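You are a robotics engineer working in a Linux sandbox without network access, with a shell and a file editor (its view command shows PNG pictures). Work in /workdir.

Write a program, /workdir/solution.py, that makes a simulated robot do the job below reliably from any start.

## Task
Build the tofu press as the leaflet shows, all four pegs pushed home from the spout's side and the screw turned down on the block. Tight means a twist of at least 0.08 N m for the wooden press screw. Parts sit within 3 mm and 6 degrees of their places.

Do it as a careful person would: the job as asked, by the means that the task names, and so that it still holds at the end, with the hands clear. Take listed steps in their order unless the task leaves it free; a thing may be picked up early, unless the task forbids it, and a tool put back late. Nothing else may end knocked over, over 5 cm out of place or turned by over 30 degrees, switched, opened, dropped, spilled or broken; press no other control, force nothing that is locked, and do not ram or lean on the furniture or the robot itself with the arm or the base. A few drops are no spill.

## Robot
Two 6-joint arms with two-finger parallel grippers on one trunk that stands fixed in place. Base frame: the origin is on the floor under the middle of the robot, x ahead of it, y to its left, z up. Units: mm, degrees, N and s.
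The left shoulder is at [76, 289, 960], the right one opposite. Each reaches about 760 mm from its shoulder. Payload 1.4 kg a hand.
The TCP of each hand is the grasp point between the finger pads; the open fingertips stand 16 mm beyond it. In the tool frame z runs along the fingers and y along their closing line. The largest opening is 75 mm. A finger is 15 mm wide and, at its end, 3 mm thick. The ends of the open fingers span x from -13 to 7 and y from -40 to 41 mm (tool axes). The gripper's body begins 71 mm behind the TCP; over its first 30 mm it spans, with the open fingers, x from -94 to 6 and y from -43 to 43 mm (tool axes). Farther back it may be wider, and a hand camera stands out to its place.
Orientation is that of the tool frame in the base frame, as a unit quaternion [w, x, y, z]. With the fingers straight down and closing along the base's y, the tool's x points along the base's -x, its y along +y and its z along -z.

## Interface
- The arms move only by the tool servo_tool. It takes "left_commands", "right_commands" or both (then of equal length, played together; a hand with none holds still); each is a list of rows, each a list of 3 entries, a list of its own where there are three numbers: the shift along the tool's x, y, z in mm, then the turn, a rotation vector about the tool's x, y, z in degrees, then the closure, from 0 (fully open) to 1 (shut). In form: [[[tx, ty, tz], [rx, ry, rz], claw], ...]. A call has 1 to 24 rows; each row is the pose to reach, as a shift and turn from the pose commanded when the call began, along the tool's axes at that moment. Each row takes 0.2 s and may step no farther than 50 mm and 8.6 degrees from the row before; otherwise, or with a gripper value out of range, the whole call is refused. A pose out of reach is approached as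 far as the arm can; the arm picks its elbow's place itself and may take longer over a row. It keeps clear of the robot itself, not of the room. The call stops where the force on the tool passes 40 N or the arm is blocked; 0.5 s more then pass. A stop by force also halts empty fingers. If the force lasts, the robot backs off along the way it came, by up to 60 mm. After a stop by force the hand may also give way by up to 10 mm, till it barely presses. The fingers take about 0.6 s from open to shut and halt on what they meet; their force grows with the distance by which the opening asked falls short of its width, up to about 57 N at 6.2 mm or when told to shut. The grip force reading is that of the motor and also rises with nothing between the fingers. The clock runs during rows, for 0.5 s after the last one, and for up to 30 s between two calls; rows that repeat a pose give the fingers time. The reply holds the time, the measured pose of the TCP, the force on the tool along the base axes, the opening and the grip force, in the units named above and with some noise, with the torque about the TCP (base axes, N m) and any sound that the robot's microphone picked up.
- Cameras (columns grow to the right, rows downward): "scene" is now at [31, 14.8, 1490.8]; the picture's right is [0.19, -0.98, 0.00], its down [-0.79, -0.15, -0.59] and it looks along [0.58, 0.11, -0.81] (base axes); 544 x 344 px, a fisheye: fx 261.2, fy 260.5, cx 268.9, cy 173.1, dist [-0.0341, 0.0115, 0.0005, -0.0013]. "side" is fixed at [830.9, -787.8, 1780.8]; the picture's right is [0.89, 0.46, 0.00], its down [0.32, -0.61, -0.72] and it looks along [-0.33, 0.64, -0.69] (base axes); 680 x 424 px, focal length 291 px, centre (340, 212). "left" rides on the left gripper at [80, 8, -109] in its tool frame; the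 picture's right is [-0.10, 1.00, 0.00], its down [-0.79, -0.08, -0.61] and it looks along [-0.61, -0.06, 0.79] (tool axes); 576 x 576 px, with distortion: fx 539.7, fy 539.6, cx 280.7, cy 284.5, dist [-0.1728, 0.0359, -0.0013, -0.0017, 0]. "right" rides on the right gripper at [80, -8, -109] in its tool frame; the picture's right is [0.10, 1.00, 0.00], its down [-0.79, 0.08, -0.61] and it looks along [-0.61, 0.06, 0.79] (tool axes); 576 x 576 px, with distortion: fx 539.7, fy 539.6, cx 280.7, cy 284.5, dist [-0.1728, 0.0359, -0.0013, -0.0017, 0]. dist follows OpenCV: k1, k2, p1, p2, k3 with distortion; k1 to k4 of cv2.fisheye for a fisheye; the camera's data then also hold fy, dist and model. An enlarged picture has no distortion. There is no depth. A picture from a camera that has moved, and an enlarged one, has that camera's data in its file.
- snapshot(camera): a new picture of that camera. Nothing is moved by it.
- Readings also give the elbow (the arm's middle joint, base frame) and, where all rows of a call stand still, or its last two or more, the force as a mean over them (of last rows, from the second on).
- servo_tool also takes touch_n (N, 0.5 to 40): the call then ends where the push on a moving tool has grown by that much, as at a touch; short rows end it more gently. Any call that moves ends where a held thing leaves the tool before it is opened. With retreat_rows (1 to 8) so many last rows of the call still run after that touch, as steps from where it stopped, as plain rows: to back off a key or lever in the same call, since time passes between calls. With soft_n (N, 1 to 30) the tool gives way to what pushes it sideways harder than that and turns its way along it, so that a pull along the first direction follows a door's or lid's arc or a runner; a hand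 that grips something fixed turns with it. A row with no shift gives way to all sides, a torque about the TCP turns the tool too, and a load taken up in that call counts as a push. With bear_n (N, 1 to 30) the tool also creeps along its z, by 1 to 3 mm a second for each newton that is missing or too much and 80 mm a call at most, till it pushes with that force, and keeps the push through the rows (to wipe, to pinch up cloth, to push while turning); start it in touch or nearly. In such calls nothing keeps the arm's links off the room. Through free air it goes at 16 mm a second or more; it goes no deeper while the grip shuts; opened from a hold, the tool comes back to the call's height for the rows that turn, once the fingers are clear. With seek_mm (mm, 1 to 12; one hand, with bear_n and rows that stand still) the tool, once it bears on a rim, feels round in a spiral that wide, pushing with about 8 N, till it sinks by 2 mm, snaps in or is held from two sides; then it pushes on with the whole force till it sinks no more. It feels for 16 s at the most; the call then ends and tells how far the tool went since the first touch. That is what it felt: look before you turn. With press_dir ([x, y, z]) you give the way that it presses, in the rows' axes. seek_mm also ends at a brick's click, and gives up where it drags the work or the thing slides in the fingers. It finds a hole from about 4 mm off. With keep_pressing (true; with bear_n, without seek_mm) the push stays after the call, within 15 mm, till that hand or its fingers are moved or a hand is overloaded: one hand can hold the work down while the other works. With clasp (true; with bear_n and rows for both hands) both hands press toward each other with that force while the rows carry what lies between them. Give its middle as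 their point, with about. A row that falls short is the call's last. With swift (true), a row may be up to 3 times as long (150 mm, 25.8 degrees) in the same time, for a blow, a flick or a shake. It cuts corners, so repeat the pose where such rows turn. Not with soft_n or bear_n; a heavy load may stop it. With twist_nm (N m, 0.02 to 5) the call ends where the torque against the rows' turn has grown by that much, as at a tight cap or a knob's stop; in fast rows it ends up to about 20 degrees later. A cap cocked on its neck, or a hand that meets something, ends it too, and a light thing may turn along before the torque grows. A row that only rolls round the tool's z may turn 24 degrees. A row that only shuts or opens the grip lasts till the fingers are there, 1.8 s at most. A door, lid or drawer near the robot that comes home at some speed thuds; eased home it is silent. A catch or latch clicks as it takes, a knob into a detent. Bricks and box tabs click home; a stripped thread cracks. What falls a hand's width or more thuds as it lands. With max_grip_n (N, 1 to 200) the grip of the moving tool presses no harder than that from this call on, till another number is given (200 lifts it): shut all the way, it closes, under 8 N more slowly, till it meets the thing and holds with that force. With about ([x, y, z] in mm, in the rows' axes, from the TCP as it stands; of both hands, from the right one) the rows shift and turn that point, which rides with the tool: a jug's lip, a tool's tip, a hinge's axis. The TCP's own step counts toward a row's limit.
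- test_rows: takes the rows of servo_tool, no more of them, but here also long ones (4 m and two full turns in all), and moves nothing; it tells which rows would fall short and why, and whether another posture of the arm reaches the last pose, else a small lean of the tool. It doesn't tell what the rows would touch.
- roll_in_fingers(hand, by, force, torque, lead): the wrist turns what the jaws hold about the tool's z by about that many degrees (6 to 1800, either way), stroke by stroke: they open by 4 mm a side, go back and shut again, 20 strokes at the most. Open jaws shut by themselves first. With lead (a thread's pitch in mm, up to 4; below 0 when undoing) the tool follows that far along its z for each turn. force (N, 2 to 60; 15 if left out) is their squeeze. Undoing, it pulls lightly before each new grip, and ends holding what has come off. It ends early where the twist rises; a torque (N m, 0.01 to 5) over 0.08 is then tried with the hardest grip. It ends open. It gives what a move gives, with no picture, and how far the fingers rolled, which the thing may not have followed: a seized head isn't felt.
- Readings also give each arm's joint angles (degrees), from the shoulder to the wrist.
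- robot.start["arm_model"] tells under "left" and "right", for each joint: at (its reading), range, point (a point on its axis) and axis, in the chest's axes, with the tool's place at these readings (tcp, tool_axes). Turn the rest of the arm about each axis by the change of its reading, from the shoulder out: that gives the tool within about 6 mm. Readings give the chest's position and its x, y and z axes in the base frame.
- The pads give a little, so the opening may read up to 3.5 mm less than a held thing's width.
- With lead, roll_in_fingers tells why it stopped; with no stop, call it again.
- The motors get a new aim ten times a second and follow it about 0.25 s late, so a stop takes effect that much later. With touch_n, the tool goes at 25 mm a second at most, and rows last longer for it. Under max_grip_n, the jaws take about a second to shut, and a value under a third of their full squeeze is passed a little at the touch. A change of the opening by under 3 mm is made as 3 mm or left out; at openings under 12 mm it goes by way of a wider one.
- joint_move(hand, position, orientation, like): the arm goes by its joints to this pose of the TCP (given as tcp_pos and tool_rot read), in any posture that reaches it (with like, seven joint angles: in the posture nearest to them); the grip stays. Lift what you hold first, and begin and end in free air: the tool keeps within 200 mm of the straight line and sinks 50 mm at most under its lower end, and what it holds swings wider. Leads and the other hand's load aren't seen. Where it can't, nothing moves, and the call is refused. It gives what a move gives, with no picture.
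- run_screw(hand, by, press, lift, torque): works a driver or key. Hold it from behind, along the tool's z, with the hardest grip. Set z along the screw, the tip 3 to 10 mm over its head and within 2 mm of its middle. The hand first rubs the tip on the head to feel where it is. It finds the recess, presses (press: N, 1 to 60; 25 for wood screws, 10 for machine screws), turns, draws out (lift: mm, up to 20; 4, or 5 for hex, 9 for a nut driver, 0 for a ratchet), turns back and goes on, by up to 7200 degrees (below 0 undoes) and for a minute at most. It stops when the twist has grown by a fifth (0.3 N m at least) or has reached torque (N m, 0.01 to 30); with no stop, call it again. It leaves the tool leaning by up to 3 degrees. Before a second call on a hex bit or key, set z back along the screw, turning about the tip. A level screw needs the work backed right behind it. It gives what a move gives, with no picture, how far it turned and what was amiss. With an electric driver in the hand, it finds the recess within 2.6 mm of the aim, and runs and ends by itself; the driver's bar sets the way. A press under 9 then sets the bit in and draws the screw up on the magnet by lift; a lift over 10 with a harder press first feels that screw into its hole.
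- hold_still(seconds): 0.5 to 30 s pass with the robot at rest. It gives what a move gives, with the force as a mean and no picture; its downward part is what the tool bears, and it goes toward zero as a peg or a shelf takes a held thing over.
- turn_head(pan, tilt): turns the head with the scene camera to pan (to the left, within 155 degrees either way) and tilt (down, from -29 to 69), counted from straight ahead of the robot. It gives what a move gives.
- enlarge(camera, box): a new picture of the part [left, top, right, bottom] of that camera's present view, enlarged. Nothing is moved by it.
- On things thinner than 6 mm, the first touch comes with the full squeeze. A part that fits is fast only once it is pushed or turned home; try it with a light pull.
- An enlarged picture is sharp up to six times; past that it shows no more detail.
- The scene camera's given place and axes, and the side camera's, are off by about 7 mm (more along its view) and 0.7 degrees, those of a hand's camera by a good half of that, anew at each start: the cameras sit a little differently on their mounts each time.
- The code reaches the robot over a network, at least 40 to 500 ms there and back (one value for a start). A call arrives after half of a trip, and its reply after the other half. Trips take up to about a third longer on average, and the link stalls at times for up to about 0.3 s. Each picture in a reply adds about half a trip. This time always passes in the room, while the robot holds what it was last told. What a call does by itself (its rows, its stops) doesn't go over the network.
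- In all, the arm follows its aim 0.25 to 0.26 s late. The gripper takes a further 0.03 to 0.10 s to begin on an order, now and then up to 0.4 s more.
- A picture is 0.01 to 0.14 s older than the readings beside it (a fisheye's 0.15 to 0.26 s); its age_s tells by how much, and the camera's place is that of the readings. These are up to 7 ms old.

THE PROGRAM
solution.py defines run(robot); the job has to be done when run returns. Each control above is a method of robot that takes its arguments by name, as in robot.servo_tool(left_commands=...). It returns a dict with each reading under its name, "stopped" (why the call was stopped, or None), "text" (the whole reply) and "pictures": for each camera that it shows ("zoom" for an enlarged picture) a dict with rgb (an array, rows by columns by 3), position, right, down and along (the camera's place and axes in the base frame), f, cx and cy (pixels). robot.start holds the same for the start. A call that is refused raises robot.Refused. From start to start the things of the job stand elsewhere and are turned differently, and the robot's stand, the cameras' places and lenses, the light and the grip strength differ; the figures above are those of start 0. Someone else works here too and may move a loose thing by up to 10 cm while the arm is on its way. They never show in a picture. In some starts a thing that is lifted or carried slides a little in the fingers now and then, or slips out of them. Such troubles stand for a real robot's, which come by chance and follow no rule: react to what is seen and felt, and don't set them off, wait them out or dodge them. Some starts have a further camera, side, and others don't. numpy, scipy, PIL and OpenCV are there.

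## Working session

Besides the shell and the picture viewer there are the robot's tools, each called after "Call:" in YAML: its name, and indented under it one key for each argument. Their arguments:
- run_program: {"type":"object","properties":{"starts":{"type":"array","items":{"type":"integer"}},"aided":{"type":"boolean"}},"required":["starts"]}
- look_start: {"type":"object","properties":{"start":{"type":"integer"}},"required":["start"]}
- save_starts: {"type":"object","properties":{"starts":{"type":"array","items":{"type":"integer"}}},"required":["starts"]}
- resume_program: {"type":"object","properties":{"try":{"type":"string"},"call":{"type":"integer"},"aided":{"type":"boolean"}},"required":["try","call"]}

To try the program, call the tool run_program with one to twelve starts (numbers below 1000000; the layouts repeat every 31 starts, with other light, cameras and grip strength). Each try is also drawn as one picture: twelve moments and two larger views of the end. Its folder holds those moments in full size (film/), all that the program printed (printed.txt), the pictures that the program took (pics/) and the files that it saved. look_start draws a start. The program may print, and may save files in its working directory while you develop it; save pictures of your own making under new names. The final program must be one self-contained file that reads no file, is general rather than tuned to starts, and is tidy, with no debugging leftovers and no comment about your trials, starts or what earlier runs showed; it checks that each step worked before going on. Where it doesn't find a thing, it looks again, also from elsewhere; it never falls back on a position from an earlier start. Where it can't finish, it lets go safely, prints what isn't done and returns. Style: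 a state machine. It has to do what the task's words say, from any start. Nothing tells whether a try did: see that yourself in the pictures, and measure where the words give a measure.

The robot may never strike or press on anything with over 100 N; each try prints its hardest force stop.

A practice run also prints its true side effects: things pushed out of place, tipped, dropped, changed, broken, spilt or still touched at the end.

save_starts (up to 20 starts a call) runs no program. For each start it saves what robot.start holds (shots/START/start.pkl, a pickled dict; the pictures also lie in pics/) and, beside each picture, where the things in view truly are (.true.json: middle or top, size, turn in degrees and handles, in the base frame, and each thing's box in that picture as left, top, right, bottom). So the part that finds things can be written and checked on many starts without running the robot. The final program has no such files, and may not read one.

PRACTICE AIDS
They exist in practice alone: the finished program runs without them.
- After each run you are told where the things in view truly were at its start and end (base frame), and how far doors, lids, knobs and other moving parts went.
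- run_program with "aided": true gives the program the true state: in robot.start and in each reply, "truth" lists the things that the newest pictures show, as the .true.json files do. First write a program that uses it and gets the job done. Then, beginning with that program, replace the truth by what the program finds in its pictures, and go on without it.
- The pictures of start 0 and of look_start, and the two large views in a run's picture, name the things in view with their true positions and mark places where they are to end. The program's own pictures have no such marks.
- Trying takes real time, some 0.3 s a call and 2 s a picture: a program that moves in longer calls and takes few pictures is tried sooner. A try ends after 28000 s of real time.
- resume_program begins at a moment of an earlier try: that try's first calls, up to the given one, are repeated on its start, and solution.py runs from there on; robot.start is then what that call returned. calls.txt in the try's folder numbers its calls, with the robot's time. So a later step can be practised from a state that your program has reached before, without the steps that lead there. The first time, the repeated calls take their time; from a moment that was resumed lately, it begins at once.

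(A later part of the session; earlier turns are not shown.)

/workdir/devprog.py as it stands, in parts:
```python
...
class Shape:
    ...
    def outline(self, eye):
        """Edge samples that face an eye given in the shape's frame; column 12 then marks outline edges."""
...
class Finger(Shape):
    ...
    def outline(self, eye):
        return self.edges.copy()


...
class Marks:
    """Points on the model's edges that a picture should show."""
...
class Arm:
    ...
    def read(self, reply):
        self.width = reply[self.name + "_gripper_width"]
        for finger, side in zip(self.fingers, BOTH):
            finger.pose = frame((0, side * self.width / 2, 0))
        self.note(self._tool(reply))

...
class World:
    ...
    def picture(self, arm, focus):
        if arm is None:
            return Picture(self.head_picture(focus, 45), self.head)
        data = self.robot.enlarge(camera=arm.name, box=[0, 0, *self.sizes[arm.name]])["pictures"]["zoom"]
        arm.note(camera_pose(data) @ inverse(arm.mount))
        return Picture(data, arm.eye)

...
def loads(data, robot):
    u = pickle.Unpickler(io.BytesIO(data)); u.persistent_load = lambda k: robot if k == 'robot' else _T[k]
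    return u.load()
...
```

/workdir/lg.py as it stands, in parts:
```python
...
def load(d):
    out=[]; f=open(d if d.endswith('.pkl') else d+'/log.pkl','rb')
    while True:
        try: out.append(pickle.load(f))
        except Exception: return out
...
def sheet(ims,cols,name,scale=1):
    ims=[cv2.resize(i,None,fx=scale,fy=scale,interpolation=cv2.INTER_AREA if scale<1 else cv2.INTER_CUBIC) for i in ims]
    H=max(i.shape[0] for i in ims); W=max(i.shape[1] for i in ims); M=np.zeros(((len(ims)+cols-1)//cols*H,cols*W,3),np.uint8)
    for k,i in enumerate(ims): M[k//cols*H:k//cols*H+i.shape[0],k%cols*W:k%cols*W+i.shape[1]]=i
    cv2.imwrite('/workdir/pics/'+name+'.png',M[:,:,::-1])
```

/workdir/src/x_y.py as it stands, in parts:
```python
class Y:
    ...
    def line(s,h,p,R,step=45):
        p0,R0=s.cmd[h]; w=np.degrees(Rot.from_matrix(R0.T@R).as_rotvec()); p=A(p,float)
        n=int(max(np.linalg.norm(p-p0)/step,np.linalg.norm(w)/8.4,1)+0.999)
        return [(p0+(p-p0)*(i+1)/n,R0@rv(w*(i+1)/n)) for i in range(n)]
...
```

```bash
cd /workdir && cat src/70_skills.py src/x_dev.py; cat build.sh dev.sh ed.py ft.sh
```

```text
# ---------------------------------------------------------------- handling the parts

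class Hands:
    """What the arms can do: go somewhere, take hold, fit a part, let go."""

    def __init__(self, world):
        self.world, self.planner = world, Planner(world)

    def travel(self, arm, goal):
        """Go through free air to a posture, slowing down at each corner of the way."""
        path, last = [], arm.q
        for corner in self.planner.way(arm, goal):
            count = int(1.25 * len(arm.spaced(last, [corner], 44, 7.6))) + 2
            share = np.arange(1, count + 1) / count
            path += list(last + (corner - last) * (share - np.sin(2 * np.pi * share) / 4 / np.pi)[:, None])
            last = corner
        arm.follow(path)
        if arm.held:
            self.check_hold(arm)
            arm.held.shake([1.5, 0.1, 1.5, 0.2, 2.5, 0.2])

    def park(self, arm):
        if np.abs(arm.q - arm.parking).max() > 8:
            self.travel(arm, arm.parking)

    def go(self, arm, pose):
        """Bring the tool to a pose, with the other arm out of the way."""
        goal, room = arm.solve(pose)
        if room < -3:
            raise Trouble(f"the {arm.name} arm does not reach")
        for other in self.world.arms:
            if other is not arm:
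                self.park(other)
        self.travel(arm, goal)

    def check_hold(self, arm):
        if arm.width < arm.span - 2.5:
            raise Trouble(f"the {arm.held.name} has slipped out of the {arm.name} hand")

    def confirm(self, arm, *parts):
        """Look at parts with a hand; if that does not bear them out, with the head as well."""
        verdict = self.world.look(arm, watch=parts)
        for part in parts:
            if not verdict.get(part) and not self.world.look(None, part.middle, watch=parts).get(part):
                raise Trouble(f"the {part.name} is not where it was expected")

    def take(self, move):
        """Put the open fingers around a part, as it is seen from near by, and shut them on it."""
        arm, part = move.arm, move.part
        if part.parent is self.world.table:
            part.shake([1.5, 1.5, 0, 0, 0, 1.5])
        offset = move.start @ move.grip

        def tool(back=0.0):
            return part.world() @ offset @ frame((0, 0, -back))

        opening = self.planner.opening(move, tool())
        arm.claw = 1 - opening / arm.OPEN
        self.go(arm, tool(Planner.STANDOFF))
        self.confirm(arm, part)
        arm.glide([tool(30)], 5)
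        arm.settle(tool(30), 2.0, 2)
        arm.glide([tool()], 7)
        arm.settle(tool(), 2.0, 2)
        arm.jaws(0)
        if not -5 < arm.width - move.width < 2.5:
            arm.jaws(opening)
            raise Trouble(f"the {arm.name} hand has missed the {part.name}")
        arm.span = arm.width
        if part is not self.world.base:
            seen = inverse(arm.pose) @ tool()
            pinched = frame(seen[:3, 3] * (1, 0, 1), turn(turn_of(seen) * EY))
            part.put(arm.pose @ pinched @ inverse(move.grip), [1.2, 0.25, 1.2, 0.5, 2, 0.5], arm.hand, np.zeros(3))
            arm.held, part.step = part, None

    def lift(self, arm, height=Planner.LIFT):
        arm.load = arm.held.kind.weight
        arm.glide([shifted(arm.pose, height * EZ)], 6)
        self.check_hold(arm)
        self.confirm(arm, arm.held)

    def let_go(self, move):
        """Open the fingers and draw them back the way they point."""
        arm = move.arm
        arm.ease()
        arm.held = None
        arm.jaws(self.planner.opening(move, arm.pose))
        arm.glide([arm.pose @ frame((0, 0, -Planner.STANDOFF))], 8)

    def lay_down(self, move):
        arm, part = move.arm, move.part

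        def tool(height):
            return shifted(move.end, height * EZ) @ inverse(part.pose)

        self.go(arm, tool(Planner.LIFT))
        self.confirm(arm, part)
        arm.glide([tool(5)], 6)
        arm.glide([tool(-2.5)], 2.5, free=False)
        self.world.lay(part, part.world(), 2, 2)
        self.let_go(move)
        self.confirm(arm, part)

    def drag(self, move):
        """Slide the base, held by its spout, over the table."""
        arm, base = move.arm, self.world.base
        offset = inverse(arm.pose) @ base.world()
        for _ in range(3):
            shift, rot = gap(base.world(), move.end)
            if length(shift[:2]) < 9 and abs(rot[2]) < 4:
                break
            weight = BASE_WEIGHT + sum(part.kind.weight for part in self.world.parts if part.parent is base)
            arm.glide([move.end @ inverse(offset)], 9, push=(0.75 * weight * unit(shift * (1, 1, 0)), offset[:3, 3]), free=False)
            self.world.lay(base, arm.pose @ offset, 4, 3)
        self.let_go(move)
        self.confirm(arm, base)

    def rake(self, arm, part, pose, pull):
        """Hook the open fingers behind a part that is too far to be gripped, and draw it nearer."""
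        def tool(height):
            return shifted(part.world() @ offset, height * EZ)

        offset = inverse(part.world()) @ pose
        arm.claw = 1 - Planner.RAKE / arm.OPEN
        self.go(arm, tool(40))
        self.confirm(arm, part)
        arm.glide([tool(24)], 5)
        arm.settle(tool(24), 2.0, 2)
        arm.glide([tool(0)], 6)
        start = arm.pose
        arm.glide([shifted(tool(0), pull)], 9, push=(0.8 * unit(pull), vec(0, 0, 12)), free=False)
        moved = (arm.pose[:3, 3] - start[:3, 3]) * (1, 1, 0)
        self.world.lay(part, shifted(part.world(), moved - 8 * unit(pull)), 5, 5)
        arm.glide([shifted(arm.pose, 4 * EZ - 6 * unit(pull)), shifted(arm.pose, 45 * EZ)], 8)
        self.confirm(arm, part)

    def push_home(self, peg):
        """Push a peg that is caught in its hole with the shut fingertips, ever harder, until its head is home."""
        world = self.world
        arm, local = self.planner.poke(peg)

        def tool(back):
            return world.seat(peg.step) @ frame((-back, 0, 0)) @ local

        def left():
            return -(inverse(world.seat(peg.step)) @ arm.pose @ inverse(local))[0, 3]

        arm.claw = 1.0
        self.go(arm, tool(world.left(peg) + 22))
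        self.confirm(arm, peg)
        arm.glide([tool(world.left(peg) + 7)], 5)
        arm.settle(tool(world.left(peg) + 7), 2.0, 3, vec(-4, 0, 16)[None])
        for force in (1, 3, 6, 9):
            arm.glide([tool(-1.5)], 4, push=(force * world.seat(peg.step)[:3, 0], vec(-4, 0, 16)), free=False)
            if left() < 0.8 and force > 1:
                break
        peg.put(world.seat(peg.step) @ peg.step.pose(max(left(), 0)) @ peg.twin, [1.5, 0.4, 0.4, 0.5, 0.5, 0.5], world.base)
        world.base.shake([1.5, 0.7, 0, 0, 0, 0.4])
        arm.glide([tool(30)], 6, free=False)
        self.confirm(arm, peg)


class Fitting:
    """Brings a held part into its seat."""

    def __init__(self, hands, move, step):
        self.hands, self.world, self.move, self.step = hands, hands.world, move, step
        self.arm, self.part, self.host = move.arm, move.part, hands.world.host(step)
        self.signs = move.signs

    def tool(self, relative):
        """The tool's pose that puts the part in a pose relative to its seat."""
        return self.world.seat(self.step) @ relative @ self.move.end @ inverse(self.part.pose)

    def relative(self):
        return inverse(self.world.seat(self.step)) @ self.part.world() @ inverse(self.move.end)

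    def left(self):
        return -self.relative()[:3, 3] @ self.step.way

    def tips(self):
        """The part's leading corners in the tool's frame."""
        corners = np.array([self.step.tip + np.append(self.step.corner * signs, 0) for signs in itertools.product(BOTH, BOTH)])
        return carry(self.part.pose @ inverse(self.move.end), corners)

    def observe(self):
        self.hands.confirm(self.arm, self.part)
        self.world.look(None, carry(self.arm.pose, self.tips().mean(0)), watch=[self.part])

    def align(self):
        step, arm = self.step, self.arm
        within = 1.6 + 1.2 * np.abs(step.way)
        arm.glide([self.tool(step.hover(self.signs))], 4)
        self.observe()
        arm.settle(self.tool(step.hover(self.signs)), within, 4, self.tips())

    def enter(self):
        self.arm.glide([self.tool(pose) for pose in self.step.entry(self.signs)], 2.5, free=False)

    def press(self, poses, force, pace=5.0):
        way = self.world.seat(self.step)[:3, :3] @ self.step.way
        self.arm.glide([self.tool(pose) for pose in poses], pace, push=(force * way, self.tips().mean(0)), free=False)
        self.hands.check_hold(self.arm)

    def wiggle(self, left, size):
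        """Poses that circle and rock about the part's way."""
        first, second = np.roll(np.abs(self.step.way), 1), np.roll(np.abs(self.step.way), 2)
        reach = max(self.step.corner.max(), 25)
        return [shifted(turned(self.step.pose(left), 40 * size / reach * np.sin(2 * angle) * self.step.way, self.step.tip),
                        size * (np.cos(angle) * first + np.sin(angle) * second))
                for angle in np.linspace(0, 2 * np.pi, 9)] + [self.step.pose(left)]

    def descend(self):
        """Go on in stages, wiggling and pushing harder where the part sticks. Tells whether it got home."""
        stalls, end = 0, self.move.short
        while self.left() > end + 1 and stalls < 4:
            before = self.left()
            goal = max([before - 18, end - 1] + [gate - 5 for gate in self.step.gates if gate < before - 2])
            if stalls:
                self.press(self.wiggle(max(before - 3, end - 1), 1.5 + stalls), 1.0 + 1.5 * stalls, 3)
            else:
                self.press([self.step.pose(goal)], 0.0)
            stalls = stalls + 1 if before - self.left() < min(2.0, before - end - 1) else 0
            if stalls == 1 or self.left() <= end + 1:
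                self.part.shake([0.5, 0.1, 0.5, 0.3, 1, 0.3])
                self.host.shake([0.4, 0.4, 0, 0, 0, 0.15])
                self.observe()
        return self.left() < (self.step.shorts[-1] + 4 if self.part.name == "peg" else 1.8)

    def withdraw(self):
        self.arm.glide([self.tool(self.step.pose(max(self.left(), self.step.depth + 2)))], 5, free=False)

    def run(self):
        self.hands.go(self.arm, self.tool(self.step.hover(self.signs, 14)))
        self.hands.confirm(self.arm, self.part)
        for _ in range(5):
            self.align()
            self.enter()
            if self.descend():
                break
            self.withdraw()
        else:
            raise Trouble(f"the {self.part.name} does not go in")
        home = self.world.seat(self.step) @ self.step.pose(max(self.left(), 0) * (self.part.name == "peg")) @ self.move.end
        self.part.put(between(self.part.world(), home, 0.7), [0.6, 0.6, 0.8, 0.5, 0.5, 0.5], self.host)
        self.part.step, self.part.twin = self.step, self.move.end
        self.hands.let_go(self.move)
        self.hands.confirm(self.arm, self.part)


# ================================================================ development only
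import pickle, time, os, io, traceback
np.set_printoptions(precision=1, suppress=True, linewidth=200)
_JQ = [cv2.IMWRITE_JPEG_QUALITY, 97, cv2.IMWRITE_JPEG_SAMPLING_FACTOR, cv2.IMWRITE_JPEG_SAMPLING_FACTOR_444]
def _table():
    t = {k: v for k, v in globals().items() if isinstance(v, (type, Shape, Step)) and k[0] != '_'}
    for n in ('KINDS', 'STEPS', 'FINGERS'):
        for i, v in enumerate(globals()[n]): t[(n, i)] = v
    return t
_T = _table(); _I = {id(v): k for k, v in _T.items()}
def dumps(obj, robot):
    f = io.BytesIO(); p = pickle.Pickler(f, 4)
    p.persistent_id = lambda o: 'robot' if o is robot else _I.get(id(o))
    p.dump(obj); return f.getvalue()
def loads(data, robot):
    u = pickle.Unpickler(io.BytesIO(data)); u.persistent_load = lambda k: robot if k == 'robot' else _T[k]
    return u.load()
class Logged:
    def __init__(s, robot, n=0):
        s._r = robot; s.Refused = robot.Refused; s.start = robot.start; s.n = n; s.clock = 0; s.truth = None
        s._f = open('log.pkl', 'wb'); s.txt = open('dev.txt', 'w'); s._put('start', {}, robot.start)
        os.makedirs('ov', exist_ok=True); os.makedirs('ck', exist_ok=True)
    def _put(s, name, kw, r):
        d = {k: v for k, v in r.items() if k != 'pictures'}; s.last = r; s.clock = r.get('clock', s.clock); d['n'] = s.n
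        d['pictures'] = {k: dict({a: b for a, b in c.items() if a != 'rgb'}, jpg=cv2.imencode('.jpg', c['rgb'], _JQ)[1]) for k, c in r.get('pictures', {}).items()}
        pickle.dump((name, kw, d, 0), s._f); s._f.flush()
    def say(s, *a): print('%4d %6.1f' % (s.n, s.clock), *a, file=s.txt, flush=True)
    def __getattr__(s, name):
        def call(**kw):
            try: r = getattr(s._r, name)(**kw)
            except s.Refused as e: s.say('REFUSED', name, e); raise
            s.n += 1; s._put(name, kw, r)
            if r.get('stopped'): s.say('STOPPED', r['stopped'])
            t = r.get('text', '')
            for line in t.split('\n'):
                if any(k in line.lower() for k in ('thud', 'click', 'crack', 'sound', 'heard')): s.say('SOUND', line[:200])
            return r
        return call
def overlay(picture, bodies, covers=(), text=''):
    im = np.clip(picture.rgb, 0, 255); im = (255 * (np.clip(im / np.percentile(im, 99), 0, 1)) ** 0.8).astype(np.uint8)
    m = Marks(picture, list(bodies), covers)
    if len(m.point):
        o, w = picture.edges_near(m, 4); q = (w * np.exp(-0.5 * (o / 1.3) ** 2)).max(1)
        for p, k in zip(m.pixel, q):
            cv2.circle(im, (int(p[0] * 16), int(p[1] * 16)), 14, (0, 255, 0) if k > .35 else (255, 0, 255), -1, cv2.LINE_AA, 4)
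    cv2.putText(im, text, (3, 16), 0, .6, (0, 0, 0), 3); cv2.putText(im, text, (3, 16), 0, .6, (255, 255, 0), 1)
    return im
def _wrap(cls, name):
    def deco(f):
        old = getattr(cls, name); setattr(cls, name, lambda s, *a, **k: f(old, s, *a, **k))
    return deco
def _rel(f):
    T = f.relative(); return 'rel %s %s tips %s' % (T[:3, 3], turn_of(T), carry(T, f.step.tip + np.append(f.step.corner * f.signs, 0)) - f.step.tip - np.append(f.step.corner * f.signs, 0))
def instrument():
    @_wrap(World, 'picture')
    def _(old, w, *a, **k):
        w.robot.pic = old(w, *a, **k); return w.robot.pic
    @_wrap(World, '_fitted')
    def _(old, w, *a, **k):
        fit = old(w, *a, **k); w.robot.fits.append(fit); return fit
    @_wrap(World, 'look')
    def _(old, w, arm=None, *a, **k):
        r = w.robot; r.fits = []; open('ck/l%04d.pkl' % (r.n + 1), 'wb').write(dumps((w, arm, a, k), r)); t = time.process_time()
        before = {p: p.pose for p in w.known()}; hand = arm and arm.pose
        v = old(w, arm, *a, **k); t = time.process_time() - t; sc = {}
        for f in r.fits:
            for b in f.count:
                if f.count[b] >= 10: sc[b] = f.score[b]
        moved = ' '.join('%s%s%s' % (p.name[:5], *gap(before[p], p.pose)) for p in before if np.abs(carry(before[p], p.shape.corners) - carry(p.pose, p.shape.corners)).max() > 1.5)
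        r.say('  look', arm.name if arm else 'head', '%.1fs' % t, ' '.join('%s%s%d' % (getattr(b, 'name', 'F').replace(' board', '').replace(' tray', '')[:5], ':' if v.get(b, True) else '!', 100 * x) for b, x in sc.items()), 'hand %s%s' % gap(hand, arm.pose) if arm else '', '|', moved)
        covers = [c for o in w.arms for c in o.covers if o is not arm]
        im = overlay(r.pic, w.known() + (arm.fingers if arm else []), covers, '%d %s' % (r.n, r.job.state))
        cv2.imwrite('ov/%04d.jpg' % r.n, im[:, :, ::-1]); return v
    @_wrap(World, 'study')
    def _(old, w, tiles):
        r = w.robot; open('ck/s%04d.pkl' % r.n, 'wb').write(dumps(w, r)); before = {p: p.middle for p in w.known()}; t = time.process_time()
        old(w, tiles); t = time.process_time() - t
        r.say('  survey %.0fs missing' % t, [p.name for p in w.parts if not p.known], 'moved', [(p.name, p.middle - before[p]) for p in before if length(p.middle - before[p]) > 3])
        cv2.imwrite('ov/%04d_s.jpg' % r.n, overlay(Survey(w, tiles).picture, w.known(), [c for a in w.arms for c in a.covers])[:, :, ::-1])
    @_wrap(Arm, 'follow')
    def _(old, a, path, push=None, free=True):
        try: old(a, path, push, free)
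        finally: a.world.robot.say('    move', a.name[0], len(path), 'err %s %s' % gap(a.forward(path[-1]), a.pose), 'push %s' % push[0] if push else '', 'bias', a.bias, 'F', vec(*a.world.robot.last[a.name + '_force']) if a.name + '_force' in a.world.robot.last else '', 'w', a.width)
    @_wrap(Arm, 'jaws')
    def _(old, a, *x, **k):
        p = a.pose; old(a, *x, **k); a.world.robot.say('  jaws', x, '->', a.width, 'hand %s%s' % gap(p, a.pose))
    for name in ('align', 'enter', 'press', 'observe', 'withdraw'):
        @_wrap(Fitting, name)
        def _(old, f, *a, name=name, **k):
            out = old(f, *a, **k); f.world.robot.say('  ' + name.upper(), _rel(f)); return out
    @_wrap(Job, 'advance')
    def _(old, job):
        r = job.world.robot; open('ck/j%04d_%s.pkl' % (r.n, job.state), 'wb').write(dumps(job, r)); r.say(job.state.upper()); was, n = job.state, job.troubles
        old(job); m = job.move
        if job.troubles > n: r.say('TROUBLE')
        if was == 'choose' and job.state == 'fetch':
            T = m.part.world() @ m.start @ m.grip
            r.say('PLAN', m.part.name, m.arm.name, 'cost %.1f w%d' % (m.cost, m.width), T[:3, 3], T[:3, 2], 'step', STEPS.index(job.step) if job.step in STEPS else None, m.signs, m.short)
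        if was == 'fit' and job.troubles == n:
            r.say('SEATED', m.part.name, *gap(job.world.base.world() @ job.step.place @ m.end, m.part.world()))
    old_init = Trouble.__init__
    def init(s, *a): old_init(s, *a); _LOG[0].say('TROUBLE:', *a)
    Trouble.__init__ = init
_LOG = []
STOP = lambda job: False
RESUME = None
def run(robot):
    instrument()
    if RESUME:
        import glob
        key = robot.start.get('clock')
        path = RESUME if isinstance(RESUME, str) else min(RESUME.items(), key=lambda kv: abs(kv[0] - key))[1]
        r = Logged(robot, int(os.path.basename(path)[1:5])); job = loads(open(path, 'rb').read(), r)
    else:
        r = Logged(robot); job = Job(r)
    _LOG.append(r); r.job = job
    try:
        while job.state and not STOP(job): job.advance()
    except Exception:
        r.say(traceback.format_exc()); print(traceback.format_exc()[-400:])
    print('steps', sum(p.step is not None for p in job.world.parts), 'troubles', job.troubles, 'calls', r.n, 'clock', r.clock, 'cpu %.0f' % time.process_time())
#!/bin/bash
cd /workdir; cat src/[0-9]*.py > prog.py
#!/bin/bash
# dev.sh 'extra python' : builds the instrumented solution.py
cd /workdir; ./build.sh; cat prog.py src/x_dev.py > devprog.py; (cat devprog.py; echo "$1") > solution.py; python -c "import ast;ast.parse(open('solution.py').read())"
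def sub(f,a,b,n=1):
    import glob
    f=glob.glob('/workdir/src/%s*'%f)[0]
    s=open(f).read(); assert s.count(a)>=1,(f,a); assert n==0 or s.count(a)==1,('ambiguous',f,a); open(f,'w').write(s.replace(a,b))
#!/bin/bash
./build.sh; export OMP_NUM_THREADS=1; timeout -s INT 500 python -u fake.py 1 3 6 7 8 9 > o1.txt 2>&1 & timeout -s INT 500 python -u fake.py 10 11 13 15 16 4 >o2.txt 2>&1; wait
cat o1.txt o2.txt | awk '/cost +[0-5]\./ && !/(upright|peg|board).*ASIDE/ {next} /RAKE right upright|Not done: screw not tight/ {next} {print}' | cut -c1-150
```

```bash
cd /workdir && cat lg.py dbg.py smoke.py; ls runs/011_start11 runs/011_start11/ck | head -60; cat runs/011_start11/dev.txt | cut -c1-220 | head -70
```

```text
import pickle,cv2,numpy as np
def load(d):
    out=[]; f=open(d if d.endswith('.pkl') else d+'/log.pkl','rb')
    while True:
        try: out.append(pickle.load(f))
        except Exception: return out
def pic(c):
    c=dict(c); c['rgb']=cv2.imdecode(c['jpg'],1); return c
def shots(L,cam=None):
    """(camera, picture, last readings)"""
    last=None; out=[]
    for n,kw,r,dt in L:
        if 'left_tcp_pos' in r: last=r
        if n=='enlarge' and (cam is None or kw['camera']==cam): out.append((kw['camera'],pic(r['pictures']['zoom']),last))
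    return out
def sheet(ims,cols,name,scale=1):
    ims=[cv2.resize(i,None,fx=scale,fy=scale,interpolation=cv2.INTER_AREA if scale<1 else cv2.INTER_CUBIC) for i in ims]
    H=max(i.shape[0] for i in ims); W=max(i.shape[1] for i in ims); M=np.zeros(((len(ims)+cols-1)//cols*H,cols*W,3),np.uint8)
    for k,i in enumerate(ims): M[k//cols*H:k//cols*H+i.shape[0],k%cols*W:k%cols*W+i.shape[1]]=i
    cv2.imwrite('/workdir/pics/'+name+'.png',M[:,:,::-1])
from prog import *
from lg import *
np.set_printoptions(precision=2,suppress=True,linewidth=170)
def cam_pose(c):
    U,_,V=np.linalg.svd(np.c_[c['right'],c['down'],c['along']]); return frame(c['position'],U@V)
def overlay(picture,bodies,covers=(),img=None,text='',scale=1):
    im=np.clip(picture.rgb,0,255) if img is None else img
    im=(255*(np.clip(im/np.percentile(im,99),0,1))**0.8).astype(np.uint8)
    if scale!=1: im=cv2.resize(im,None,fx=scale,fy=scale,interpolation=cv2.INTER_CUBIC)
    m=Marks(picture,list(bodies),covers)
    if len(m.point):
        o,w=picture.edges_near(m,4); q=(w*np.exp(-0.5*(o/1.3)**2)).max(1)
        for p,k in zip(m.pixel,q):
            p=(p+.5)*scale-.5
            cv2.circle(im,(int(p[0]*16),int(p[1]*16)),int(14*scale**.5),(0,255,0) if k>.35 else (255,0,255),-1,cv2.LINE_AA,4)
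    cv2.putText(im,text,(3,14),0,.5,(255,255,0),1)
    return im
def truth_pose(t):
    n=t['name']; c=np.array(t['centre']); y=t['yaw']; Z=lambda a: turn([0,0,a])
    if 'base' in n: s,R=BASE,Z(y+90)
    elif 'long' in n: s,R=LONG_BOARD,Z(y+90)
    elif 'short' in n: s,R=END_BOARD,Z(y)
    elif 'grate' in n: s,R=GRATE,Z(y+90)
    elif 'lid' in n: s,R=LID,Z(y+90)
    elif 'block' in n: s,R=BLOCK,Z(0)
    elif 'upright' in n: s,R=UPRIGHT,Z(y-90)@turn([0,90,0])
    elif 'beam' in n: s,R=BEAM,Z(y+90)
    elif 'peg' in n: s,R=PEG,Z(y+90)
    else: s,R=SCREW,(Z(y-90)@turn([0,90,0]) if t['tilt']>45 else Z(y+90))
    return s,frame(c-R@((s.lo+s.hi)/2),R)
def from_truth(b,truth,doubt=(.5,.5,.05,.02,.02,.4)):
    out=[]
    for t in truth:
        s,T=truth_pose(t); n=Node(b,t['name'],T,shape=s); n.loosen(doubt); out.append(n)
    return out
# runs the instrumented program offline against logged pictures, only to catch coding errors
import os,shutil,fake
from devprog import *
import devprog
from lg import load,pic,shots
L=load('runs/005_start1'); start=dict(L[0][2]); start['pictures']={k:pic(c) for k,c in start['pictures'].items()}
tiles=[c for _,c,_ in shots(L,'scene')[:4]]; hand={n:[c for _,c,_ in shots(L,n)] for n in('left','right')}
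class F(fake.Fake):
    k=0
    @property
    def job(s): return devprog._LOG[0].job
    def turn_head(s,**k): return dict(s.r)
    def snapshot(s,**k): return dict(pictures=dict(scene=tiles[0]))
    def enlarge(s,camera,box):
        if camera=='scene': s.k+=1; return dict(pictures=dict(zoom=tiles[(s.k-1)%4]))
        T=s.T[camera]@[a for a in s.job.world.arms if a.name==camera][0].mount
        return dict(pictures=dict(zoom=dict(hand[camera][0],position=T[:3,3],right=T[:3,0],down=T[:3,1],along=T[:3,2])))
shutil.rmtree('/tmp/smoke',ignore_errors=True); os.makedirs('/tmp/smoke'); os.chdir('/tmp/smoke')
devprog.STOP=lambda job: job.troubles>=2
run(F(start)); print(open('dev.txt').read()[:3000])
runs/011_start11:
calls.txt
ck
dev.txt
film
film.png
log.pkl
ov
pics
printed.txt
solution.py

runs/011_start11/ck:
j0000_start.pkl
j0008_calibrate.pkl
j0022_choose.pkl
j0022_fetch.pkl
j0031_lay_down.pkl
j0040_choose.pkl
j0040_fetch.pkl
j0046_drag.pkl
j0047_recover.pkl
l0010.pkl
l0012.pkl
l0014.pkl
l0018.pkl
l0020.pkl
l0022.pkl
l0026.pkl
l0031.pkl
l0034.pkl
l0040.pkl
l0043.pkl
s0008.pkl
   0    0.0 START
   1    4.1     move l 15 err [1.1 0.9 1.6] [ 0.7 -0.3  0. ]  bias [-0.1  0.1  0.   0.1 -0.1 -0.1] F [ 0.3  0.5 -0.1] w 75.1
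   2    8.4     move r 16 err [-0.3  1.9  1.2] [-0.1  0.4 -0. ]  bias [-0.1  0.   0.  -0.1 -0.1 -0.1] F [-1.2  2.  -1.8] w 75.1
   8   10.0   survey 12s missing [] moved []
   8   10.0 CALIBRATE
   9   27.8     move l 15 err [-1.1  1.1 -0. ] [-0.3  0.6 -0.1]  bias [ 0.   0.   0.1 -0.   0.1  0.1] F [-1.1  0.4 -0.8] w 75.1
  10   27.8   look left 0.9s F:9 F:14 left:82 base:68 long:87 long!0 end:69 end:75 screw:88 peg:84 peg:80 peg:85 peg:80 hand [-4.1 12.8 -1.3][ 1.5  3.6 -1.1] | 
  11   32.0     move l 10 err [ 0.4  1.  -2.8] [0.3 0.4 0.5]  bias [ 0.1 -0.2  0.1 -0.   0.1 -0. ] F [ 1.2 -0.8  0.7] w 24.8
  12   32.0   look left 0.7s F:9 F:9 left:75 right:73 base:67 beam:80 lid:81 long:81 end:70 block:59 hand [-1.   3.8 -1.4][ 0.5  0.4 -0.2] | 
  13   37.4     move l 17 err [-1.3  0.6  0.8] [ 0.   0.2 -0.4]  bias [ 0.1 -0.  -0.  -0.   0.1  0.1] F [-1.   2.1 -1.2] w 49.6
  14   37.4   look left 0.7s F:12 F:13 left:75 base:82 long:77 long:72 end:79 end:78 peg:80 peg:91 hand [-0.8 -4.2 -9. ][0.  0.3 0.2] | 
  16   45.0     move l 24 err [-0.7 -1.8 -0.6] [0.  0.3 0.1]  bias [ 0.   0.1 -0.2  0.   0.   0. ] F [-0.1 -1.3 -0.8] w 49.6
  17   47.9     move r 10 err [-1.3 -1.   0.5] [ 0.1 -0.   0.1]  bias [-0.1  0.1 -0.1 -0.1 -0.1 -0. ] F [-1.2  0.1  0.5] w 75.1
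  18   47.9   look right 0.7s F:9 F:9 right:74 base:77 grate:84 uprig:80 uprig:86 lid:74 hand [-5.7  4.8 -1.6][-1.   2.1  1.3] | 
  19   51.9     move r 10 err [ 0.7 -0.5 -0.8] [-0.2  0.1 -0.4]  bias [-0.1  0.  -0.  -0.1 -0.2 -0.2] F [-0.1  0.5 -0.3] w 24.5
  20   51.9   look right 0.8s F:9 F:9 left:75 right:74 base:77 uprig:64 uprig:84 lid:78 end:62 block:52 peg:68 hand [ 0.8  1.1 -0.2][-0.   0.1  0.3] | 
  21   57.4     move r 17 err [-2.5 -0.8 -2.5] [0.  0.9 0.4]  bias [-0.  -0.  -0.1 -0.2  0.   0. ] F [-2.  -1.5 -1.2] w 49.6
  22   57.4   look right 0.6s F:12 F:9 right:84 base:79 beam:96 grate:87 uprig:81 uprig:80 lid:84 hand [ 1.1  0.5 -1.1][-0.1  0.3 -0.1] | 
  22   57.4 CHOOSE
  22   57.4 PLAN block left cost 2.7 w45 [353.8 -42.9 763.1] [-0.3 -0.2 -0.9] step None None 0
  22   57.4 FETCH
  23   64.6     move r 15 err [1.5 0.4 0.8] [-0.5 -0.1 -0. ]  bias [-0.1  0.1 -0.1 -0.1 -0.1 -0.1] F [ 0.5 -0.5 -0.6] w 49.6
  25   71.3     move l 25 err [ 2.7 -0.1  3.4] [-0.1 -0.7 -0.2]  bias [ 0.   0.2 -0.  -0.1 -0.1  0.1] F [ 0.5 -0.5  0.5] w 64.6
  26   71.3   look left 0.1s left:90 base:50 block:98 hand [ 0.2 -0.9  0.4][-0.1  0.1 -0. ] | 
  27   73.6     move l 4 err [0.8 1.2 0.3] [ 0.3 -0.1  0.2]  bias [ 0.1  0.1  0.  -0.2 -0.2  0.1] F [-3.3  2.6 -0.8] w 64.6
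  28   75.5     move l 5 err [0.4 1.  1.3] [0.2 0.1 0.3]  bias [ 0.1  0.2  0.  -0.3 -0.2 -0. ] F [-3.5  2.8  1.1] w 64.6
  29   77.2   jaws (0,) -> 43.5 hand [ 0.4 -0.9  0.4][-0.2 -0.2 -0.1]
  30   79.1     move l 5 err [-0.6  0.  -6.4] [ 0.1  0.3 -0.1]  bias [ 0.1 -0.1  0.1 -0.1 -0.2 -0. ] F [ 0.  -0.1 -1.2] w 43.5
  31   79.1   look left 0.3s left:60 base:42 block:72 hand [-0.9 -0.3 -0.8][ 0.   0.1 -0.2] | 
  31   79.1 LAY_DOWN
  33   86.9     move l 26 err [-1.   1.5  2.7] [ 0.2 -0.2 -0.2]  bias [ 0.2  0.1  0.  -0.2 -0.3  0.1] F [-0.4 -1.3 -0.2] w 43.5
  34   86.9   look left 0.2s left:56 end:85 block:66 hand [6.3 0.1 0.8][-0.1  0.   0.2] | block[-4.3 -0.2  3.3][ 0.1 -1.4  0. ]
  35   89.2     move l 4 err [ 0.6 -1.4  1.3] [-0.  -0.1 -0.3]  bias [ 0.1  0.2  0.  -0.3 -0.2  0.1] F [-0.2 -0.4  0.1] w 43.5
  36   90.9     move l 4 err [ 0.8 -1.7  1.5] [-0.2 -0.2 -0.1]  bias [ 0.1  0.2  0.  -0.3 -0.2  0.1] F [-0.9  0.   0. ] w 43.5
  38   93.2   jaws (np.float64(65.2),) -> 65.3 hand [-0.  -0.  -0.1][-0.  0. -0.]
  39   95.4     move l 6 err [-0.1 -2.3 -2.5] [-0.2  0.   0.2]  bias [ 0.   0.1 -0.2 -0.  -0.1  0. ] F [-1.2  0.7 -0.6] w 65.3
  40   95.4   look left 0.2s left:64 end:86 block:98 hand [ 0.4  0.5 -0.5][-0.   0.1  0.1] | block[ 0.2 -2.   0. ][ 0. -0.  0.]
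  40   95.4 CHOOSE
  40   95.4 PLAN base right cost 2.7 w26 [438.6 -85.7 763.5] [ 0.5  0.  -0.9] step None None 0
  40   95.4 FETCH
  41  100.9     move l 18 err [ 2.  -0.8 -1.1] [-0.2 -0.1  0.3]  bias [-0.   0.  -0.1 -0.  -0.1 -0.1] F [0.7 1.  0.7] w 65.3
  42  105.9     move r 20 err [ 3.1 -1.4  0.6] [-0.1  0.2  0.1]  bias [ 0.  -0.1  0.1 -0.3  0.   0. ] F [ 0.4 -0.2  0.1] w 45.6
  43  105.9   look right 0.2s base:78 long:72 hand [ 0.4 -0.  -0.8][-0.  -0.1  0. ] | 
  44  107.9     move r 3 err [0.  0.1 0.6] [0.2 0.  0. ]  bias [ 0.  -0.   0.1 -0.3  0.1  0. ] F [ 0.7  1.  -0.5] w 45.6
  45  109.9     move r 5 err [-1.6  0.   0.2] [-0.2 -0.1  0.1]  bias [-0.   0.1 -0.  -0.2 -0.   0. ] F [-0.7  0.7  1. ] w 45.6
  46  111.0   jaws (0,) -> 25.8 hand [-0.1 -0.   0. ][-0.  0. -0.]
  46  111.0 DRAG
  47  114.0 TROUBLE: the right arm was stopped: out of reach
  47  114.0     move r 14 err [35.8  2.  -1.7] [ 0.1 -1.1  0.5] push [-5.6 -0.  -0. ] bias [-0.   0.1 -0.  -0.2 -0.   0. ] F [9.1 0.5 2.4] w 25.8
  47  114.0 TROUBLE
  47  114.0 RECOVER
  48  118.7 TROUBLE: the right arm was stopped: out of reach
  48  118.7     move r 19 err [ 53.    3.9 -21.9] [-3.5  8.7  3.6]  bias [-0.   0.1 -0.  -0.2 -0.   0. ] F [  1.5   1.2 -10.9] w 25.8
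  48  118.7 TROUBLE
```

```bash
cd /workdir && cat fake.py; grep -h -A3 "robot's body" runs/011_start*/calls.txt | head; python - <<'E'
import lg
for s in (1,11,13):
    L=lg.load(f'runs/011_start{s}/log.pkl')
    for name,kw,d,_ in L:
        if 'out of reach' in d.get('text',''):
            print(s,d['n'],d['text'][:1500]); print()
E
```

```text
# kinematic stand-in: the belief is the truth; checks the logic and the planner
import sys,time,pickle
from prog import *
import prog
np.set_printoptions(precision=1,suppress=True,linewidth=170)
class Fake:
    class Refused(Exception): pass
    def __init__(s,start):
        s.start=start; s.r=dict(start); s.t=0; s.T={}; s.worst=(99,'')
        for n in ('left','right'):
            w,x,y,z=start[n+'_tool_rot']; s.T[n]=frame(start[n+'_tcp_pos'],Rotation.from_quat([x,y,z,w]).as_matrix())
    def servo_tool(s,**kw):
        for a in s.job.world.arms:
            n=a.name; rows=kw.get(n+'_commands')
            if not rows: continue
            assert len(rows)<=24
            P=[np.eye(4)]+[frame(r[0],turn(r[1])) for r in rows]
            for A,B in zip(P,P[1:]):
                d,r=gap(A,B); assert length(d)<50 and length(r)<8.6,(d,r)
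            s.t+=0.2*len(rows)+0.8
            s.T[n]=s.T[n]@P[-1]; c=rows[-1][2]
            s.r[n+'_gripper_width']=75*(1-c) if c<1 or s.job.state=='push_home' else s.job.move.width-1
            s.r[n+'_tcp_pos']=s.T[n][:3,3]; x,y,z,w=Rotation.from_matrix(s.T[n][:3,:3]).as_quat(); s.r[n+'_tool_rot']=[w,x,y,z]
        return dict(s.r,stopped=None,text='')
def make(st):
    start,saved,known,edge,top,leaf=pickle.load(open('worlds/%d.pkl'%st,'rb'))
    for c in start['pictures'].values(): c['rgb']=np.zeros((344,544,3),np.uint8)
    f=Fake(start); job=Job(f); f.job=job; w=job.world
    w.belief.restore(saved); w.edge,w.top=edge,top; w.leaflet=Fixture(leaflet_room(np.mean([t.pose[0,3] for t in w.trays])+178-w.base.pose[0,3]),w.table,leaf)
    for p,k in zip(w.parts,known): p.known=k
    for a in w.arms: a.read(start); a.friction[:]=0; a.FRICTION=a.FRICTION*0; a.PLAY=a.PLAY*0; a.STIFFNESS=a.STIFFNESS*1e3
    return job
def look(s,*a,**k):
    s.robot.looks=getattr(s.robot,'looks',0)+1
    return {p:True for p in s.parts}
World.look=look; World.survey=World.aim_head=lambda s:None
_way=Planner.way
def way(s,arm,goal):
    c=_way(s,arm,goal); balls=hand_balls(arm.width if arm.held else 75*(1-arm.claw))
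    if arm.held: balls=np.vstack([balls,np.c_[carry(arm.held.pose,arm.held.kind.balls[:,:3]),arm.held.kind.balls[:,3]]])
    fr=s.free(arm.forward(np.array(arm.spaced(arm.q,c,8,3))),balls,s.world.obstacles(arm.held),24)
    if fr.min()<4: print('      way close',s.world.robot.job.state,arm.held and arm.held.name,fr.min().round(1),fr.argmin(),len(fr),len(c))
    return c
Planner.way=way
def describe(job):
    m=job.move
    if job.state=='rake': return 'RAKE %s %s at %s pull %s'%(m[0].name,m[1].name,m[1].middle,m[3])
    T=m.part.world()@m.start@m.grip; E=(job.world.seat(job.step)@m.end if job.step else m.end)@m.grip
    return '%-10s %-5s cost %4.1f w%2d from %s z%s room %2d to %s z%s room %2d %s'%(m.part.name,m.arm.name,m.cost,m.width,T[:3,3].round(),T[:3,2],m.arm.solve(T)[1],E[:3,3].round(),E[:3,2],m.arm.solve(E)[1],'short %d'%m.short if job.step in STEPS else 'ASIDE' if job.step is None else 'HOLDER')
if __name__=='__main__':
  for st in map(int,sys.argv[1:]):
    job=make(st); print('=== start',st); t0=time.time(); job.MOST_TROUBLES=2
    while job.state:
        was=job.state; t=time.time(); job.advance()
        if was=='choose' and job.state in('fetch','rake'): print('%4.1fs'%(time.time()-t),describe(job))
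    print('cpu %.0f sim %.0f looks %d'%(time.time()-t0,job.world.robot.t,job.world.robot.looks))
1 46 clock: 122.7
left_tcp_pos: [231.0, 532.1, 1010.7]
left_tool_rot: [0.001, -0.001, 1.0, 0.002]
left_force: [0.6, 0.6, -0.5]
left_ft_torque: [0.01, 0.0, 0.01]
left_gripper_width: 49.7
left_grasp_force: 0.1
left_joint angles: [-47.1, 9.8, 0.0, 87.0, 83.0, 90.1, -47.0]
left_elbow: [104.0, 348.0, 1219.9]
right_tcp_pos: [360.5, -30.2, 768.8]
right_tool_rot: [0.297, -0.042, 0.954, -0.004]
right_force: [10.2, 1.6, 1.1]
right_ft_torque: [-0.07, -0.26, 0.08]
right_gripper_width: 26.0
right_grasp_force: 59.1
right_joint angles: [48.1, 32.2, 0.0, 119.1, 3.3, 114.3, 37.5]
right_elbow: [167.1, -179.9, 1182.9]
right hand out of reach, approached as far as the arm can: row 12 (row 12: the arm would meet the robot's body; short by 8.0 mm and 0.0 degrees)
right joints allow a turn about the tool's z of: [0.0, -160.0]
chest position: [0.1, -0.1, 960.0]
chest axes: [[1.0, 0.0, -0.0001], [0.0, 1.0, 0.0], [0.0001, 0.0, 1.0]]
head pan, tilt: [0.0, 51.9]

1 47 clock: 127.5
left_tcp_pos: [231.0, 532.1, 1010.7]
left_tool_rot: [0.001, -0.001, 1.0, 0.002]
left_force: [0.1, -1.1, 0.5]
left_ft_torque: [0.0, -0.01, 0.03]
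left_gripper_width: 49.7
left_grasp_force: 0.1
left_joint angles: [-47.1, 9.8, 0.0, 87.0, 83.0, 90.1, -47.0]
left_elbow: [104.0, 348.0, 1219.9]
right_tcp_pos: [305.4, -515.6, 981.6]
right_tool_rot: [-0.083, -0.041, 0.995, -0.039]
right_force: [1.4, -0.3, -10.9]
right_ft_torque: [0.02, 0.13, 0.04]
right_gripper_width: 25.8
right_grasp_force: 58.6
right_joint angles: [-32.1, 24.1, 0.0, 77.3, 84.0, 99.1, -36.5]
right_elbow: [168.0, -367.9, 1201.0]
right hand out of reach, approached as far as the arm can: row 20 (row 20: joint 4 at its end (1 is at the shoulder); short by 11.0 mm and 1.0 degrees)
right joints allow a turn about the tool's z of: [10.0, -80.0]
chest position: [0.1, -0.2, 960.0]
chest axes: [[1.0, -0.0001, -0.0001], [0.0001, 1.0, 0.0002], [0.0001, -0.0002, 1.0]]
head pan, tilt: [0.0, 51.9]
heard: thud, thud

11 47 clock: 114.0
left_tcp_pos: [231.3, 529.7, 1009.0]
left_tool_rot: [0.001, -0.003, 1.0, -0.002]
left_force: [-0.1, 1.0, -0.1]
left_ft_torque: [-0.01, -0.02, 0.02]
left_gripper_width: 65.3
left_grasp_force: 0.0
left_joint angles: [-47.0, 9.8, 0.0, 87.3, 83.0, 89.8, -46.6]
left_elbow: [103.9, 348.0, 1220.1]
right_tcp_pos: [356.8, -81.3, 766.0]
right_tool_rot: [0.275, 0.004, 0.961, 0.024]
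right_force: [9.1, 0.5, 2.4]
right_ft_torque: [-0.24, 0.23, 0.01]
right_gripper_width: 25.8
right_grasp_force: 57.7
right_joint angles: [40.5, 26.3, 0.0, 130.1, -3.4, 108.0, 36.6]
right_elbow: [164.2, -211.0, 1196.9]
right hand out of reach, approached as far as the arm can: row 11 (row 11: the arm would meet the robot's body; short by 5.0 mm and 0.0 degrees)
right joints allow a turn about the tool's z of: [80.0, -160.0]
chest position: [0.1, 0.1, 960.0]
chest axes: [[1.0, 0.0, -0.0001], [0.0, 1.0, 0.0], [0.0001, 0.0, 1.0]]
head pan, tilt: [-0.1, 52.0]

11 48 clock: 118.7
left_tcp_pos: [231.3, 529.6, 1009.0]
left_tool_rot: [0.001, -0.003, 1.0, -0.002]
left_force: [0.1, 0.6, 0.2]
left_ft_torque: [-0.02, -0.01, 0.02]
left_gripper_width: 65.3
left_grasp_force: 0.1
left_joint angles: [-47.0, 9.8, 0.0, 87.3, 83.0, 89.8, -46.6]
left_elbow: [104.0, 346.9, 1220.1]
right_tcp_pos: [282.7, -525.5, 987.1]
right_tool_rot: [-0.075, -0.028, 0.996, -0.027]
right_force: [1.5, 1.2, -10.9]
right_ft_torque: [0.0, 0.1, 0.09]
right_gripper_width: 25.8
right_grasp_force: 56.4
right_joint angles: [-36.3, 21.1, 0.0, 79.9, 83.9, 97.7, -39.2]
right_elbow: [153.1, -368.0, 1206.0]
right hand out of reach, approached as far as the arm can: row 20 (row 20: joint 4 at its end (1 is at the shoulder); short by 5.0 mm and 0.0 degrees)
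right joints allow a turn about the tool's z of: [10.0, -80.0]
chest position: [0.1, -0.0, 960.0]
chest axes: [[1.0, 0.0, -0.0001], [0.0, 1.0, 0.0002], [0.0001, -0.0002, 1.0]]
head pan, tilt: [-0.1, 52.0]

13 45 clock: 117.7
left_tcp_pos: [231.6, 529.2, 1010.3]
left_tool_rot: [0.002, 0.0, 1.0, -0.004]
left_force: [0.7, 0.3, 0.7]
left_ft_torque: [-0.05, -0.02, 0.04]
left_gripper_width: 65.3
left_grasp_force: 0.0
left_joint angles: [-47.0, 9.8, 0.0, 87.0, 83.4, 89.6, -47.0]
left_elbow: [104.1, 347.1, 1220.0]
right_tcp_pos: [362.2, -43.9, 766.5]
right_tool_rot: [0.289, -0.023, 0.957, 0.017]
right_force: [7.9, -0.1, 1.9]
right_ft_torque: [0.01, -0.35, 0.12]
right_gripper_width: 25.9
right_grasp_force: 60.0
right_joint angles: [45.4, 30.6, 0.0, 122.7, 0.0, 111.2, 37.5]
right_elbow: [168.1, -189.9, 1187.1]
right hand out of reach, approached as far as the arm can: row 16 (row 16: the arm would meet the robot's body; short by 8.0 mm and 0.0 degrees)
right joints allow a turn about the tool's z of: [80.0, -160.0]
chest position: [0.2, -0.0, 960.1]
chest axes: [[1.0, 0.0, -0.0001], [0.0, 1.0, 0.0], [0.0001, 0.0, 1.0]]
head pan, tilt: [0.0, 52.0]

13 46 clock: 122.3
left_tcp_pos: [231.8, 528.9, 1010.4]
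left_tool_rot: [0.002, 0.0, 1.0, -0.004]
left_force: [0.0, 0.3, 0.4]
left_ft_torque: [0.02, -0.02, 0.02]
left_gripper_width: 65.3
left_grasp_force: 0.1
left_joint angles: [-46.9, 9.8, 0.0, 87.0, 83.4, 89.6, -47.0]
left_elbow: [104.1, 347.1, 1220.0]
right_tcp_pos: [299.0, -514.8, 984.6]
right_tool_rot: [-0.085, -0.03, 0.995, -0.041]
right_force: [-1.1, 0.3, -12.2]
right_ft_torque: [0.02, 0.07, 0.0]
right_gripper_width: 25.7
right_grasp_force: 59.8
right_joint angles: [-32.5, 23.0, 0.0, 78.3, 84.2, 99.4, -35.6]
right_elbow: [164.0, -366.0, 1203.0]
right hand out of reach, approached as far as the arm can: row 19 (row 19: joint 4 at its end (1 is at the shoulder); short by 11.0 mm and 1.0 degrees)
right joints allow a turn about the tool's z of: [10.0, -80.0]
chest position: [0.2, -0.2, 960.1]
chest axes: [[1.0, 0.0, -0.0001], [0.0, 1.0, 0.0002], [0.0001, -0.0002, 1.0]]
head pan, tilt: [0.0, 52.0]
heard: thud, thud, thud, thud
```

```bash
cd /workdir && ./dev.sh '' && cat > rp.py <<'E'
# replay helper: rp.load(dir, n) -> world, arm, args, kwargs, with a robot that hands out the logged pictures
import devprog, pickle, glob
from devprog import *
import lg
class Rep:
    class Refused(Exception): pass
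    def __init__(s,d):
        s.L={e[2]['n']:e for e in lg.load(d)}; s.n=0
        st=min(s.L); s.start=dict(s.L[st][2])
    def enlarge(s,**k):
        s.n+=1; return dict(pictures=dict(zoom=lg.pic(s.L[s.n][2]['pictures']['zoom'])))
_R={}
def look_at(d,n):
    r=_R.setdefault(d,None) or Rep(d); _R[d]=r; r.n=n-1
    return loads(open('%s/ck/l%04d.pkl'%(d,n),'rb').read(),r)
def job_at(d,n):
    r=_R.setdefault(d,None) or Rep(d); _R[d]=r; r.n=n
    return loads(open(sorted(glob.glob('%s/ck/j%04d_*.pkl'%(d,n)))[0],'rb').read(),r)
E
cat > f1.py <<'E'
from rp import *
w,arm,a,k=look_at('runs/011_start11',10)
pic=w.picture(arm,None)
m=Marks(pic,arm.fingers,[])
print(len(m.point),m.dark.all(),m.outline.all())
im=np.clip(pic.rgb,0,255); im=(255*(im/np.percentile(im,99)).clip(0,1)**.6).astype(np.uint8)
im=cv2.resize(im,None,fx=2,fy=2)
for p,n in zip(m.pixel,m.normal):
    cv2.line(im,tuple((2*p).astype(int)),tuple((2*p+12*n).astype(int)),(255,0,0),1)
lg.sheet([im],1,'m')
E
python f1.py
```

```text
148 True True
```

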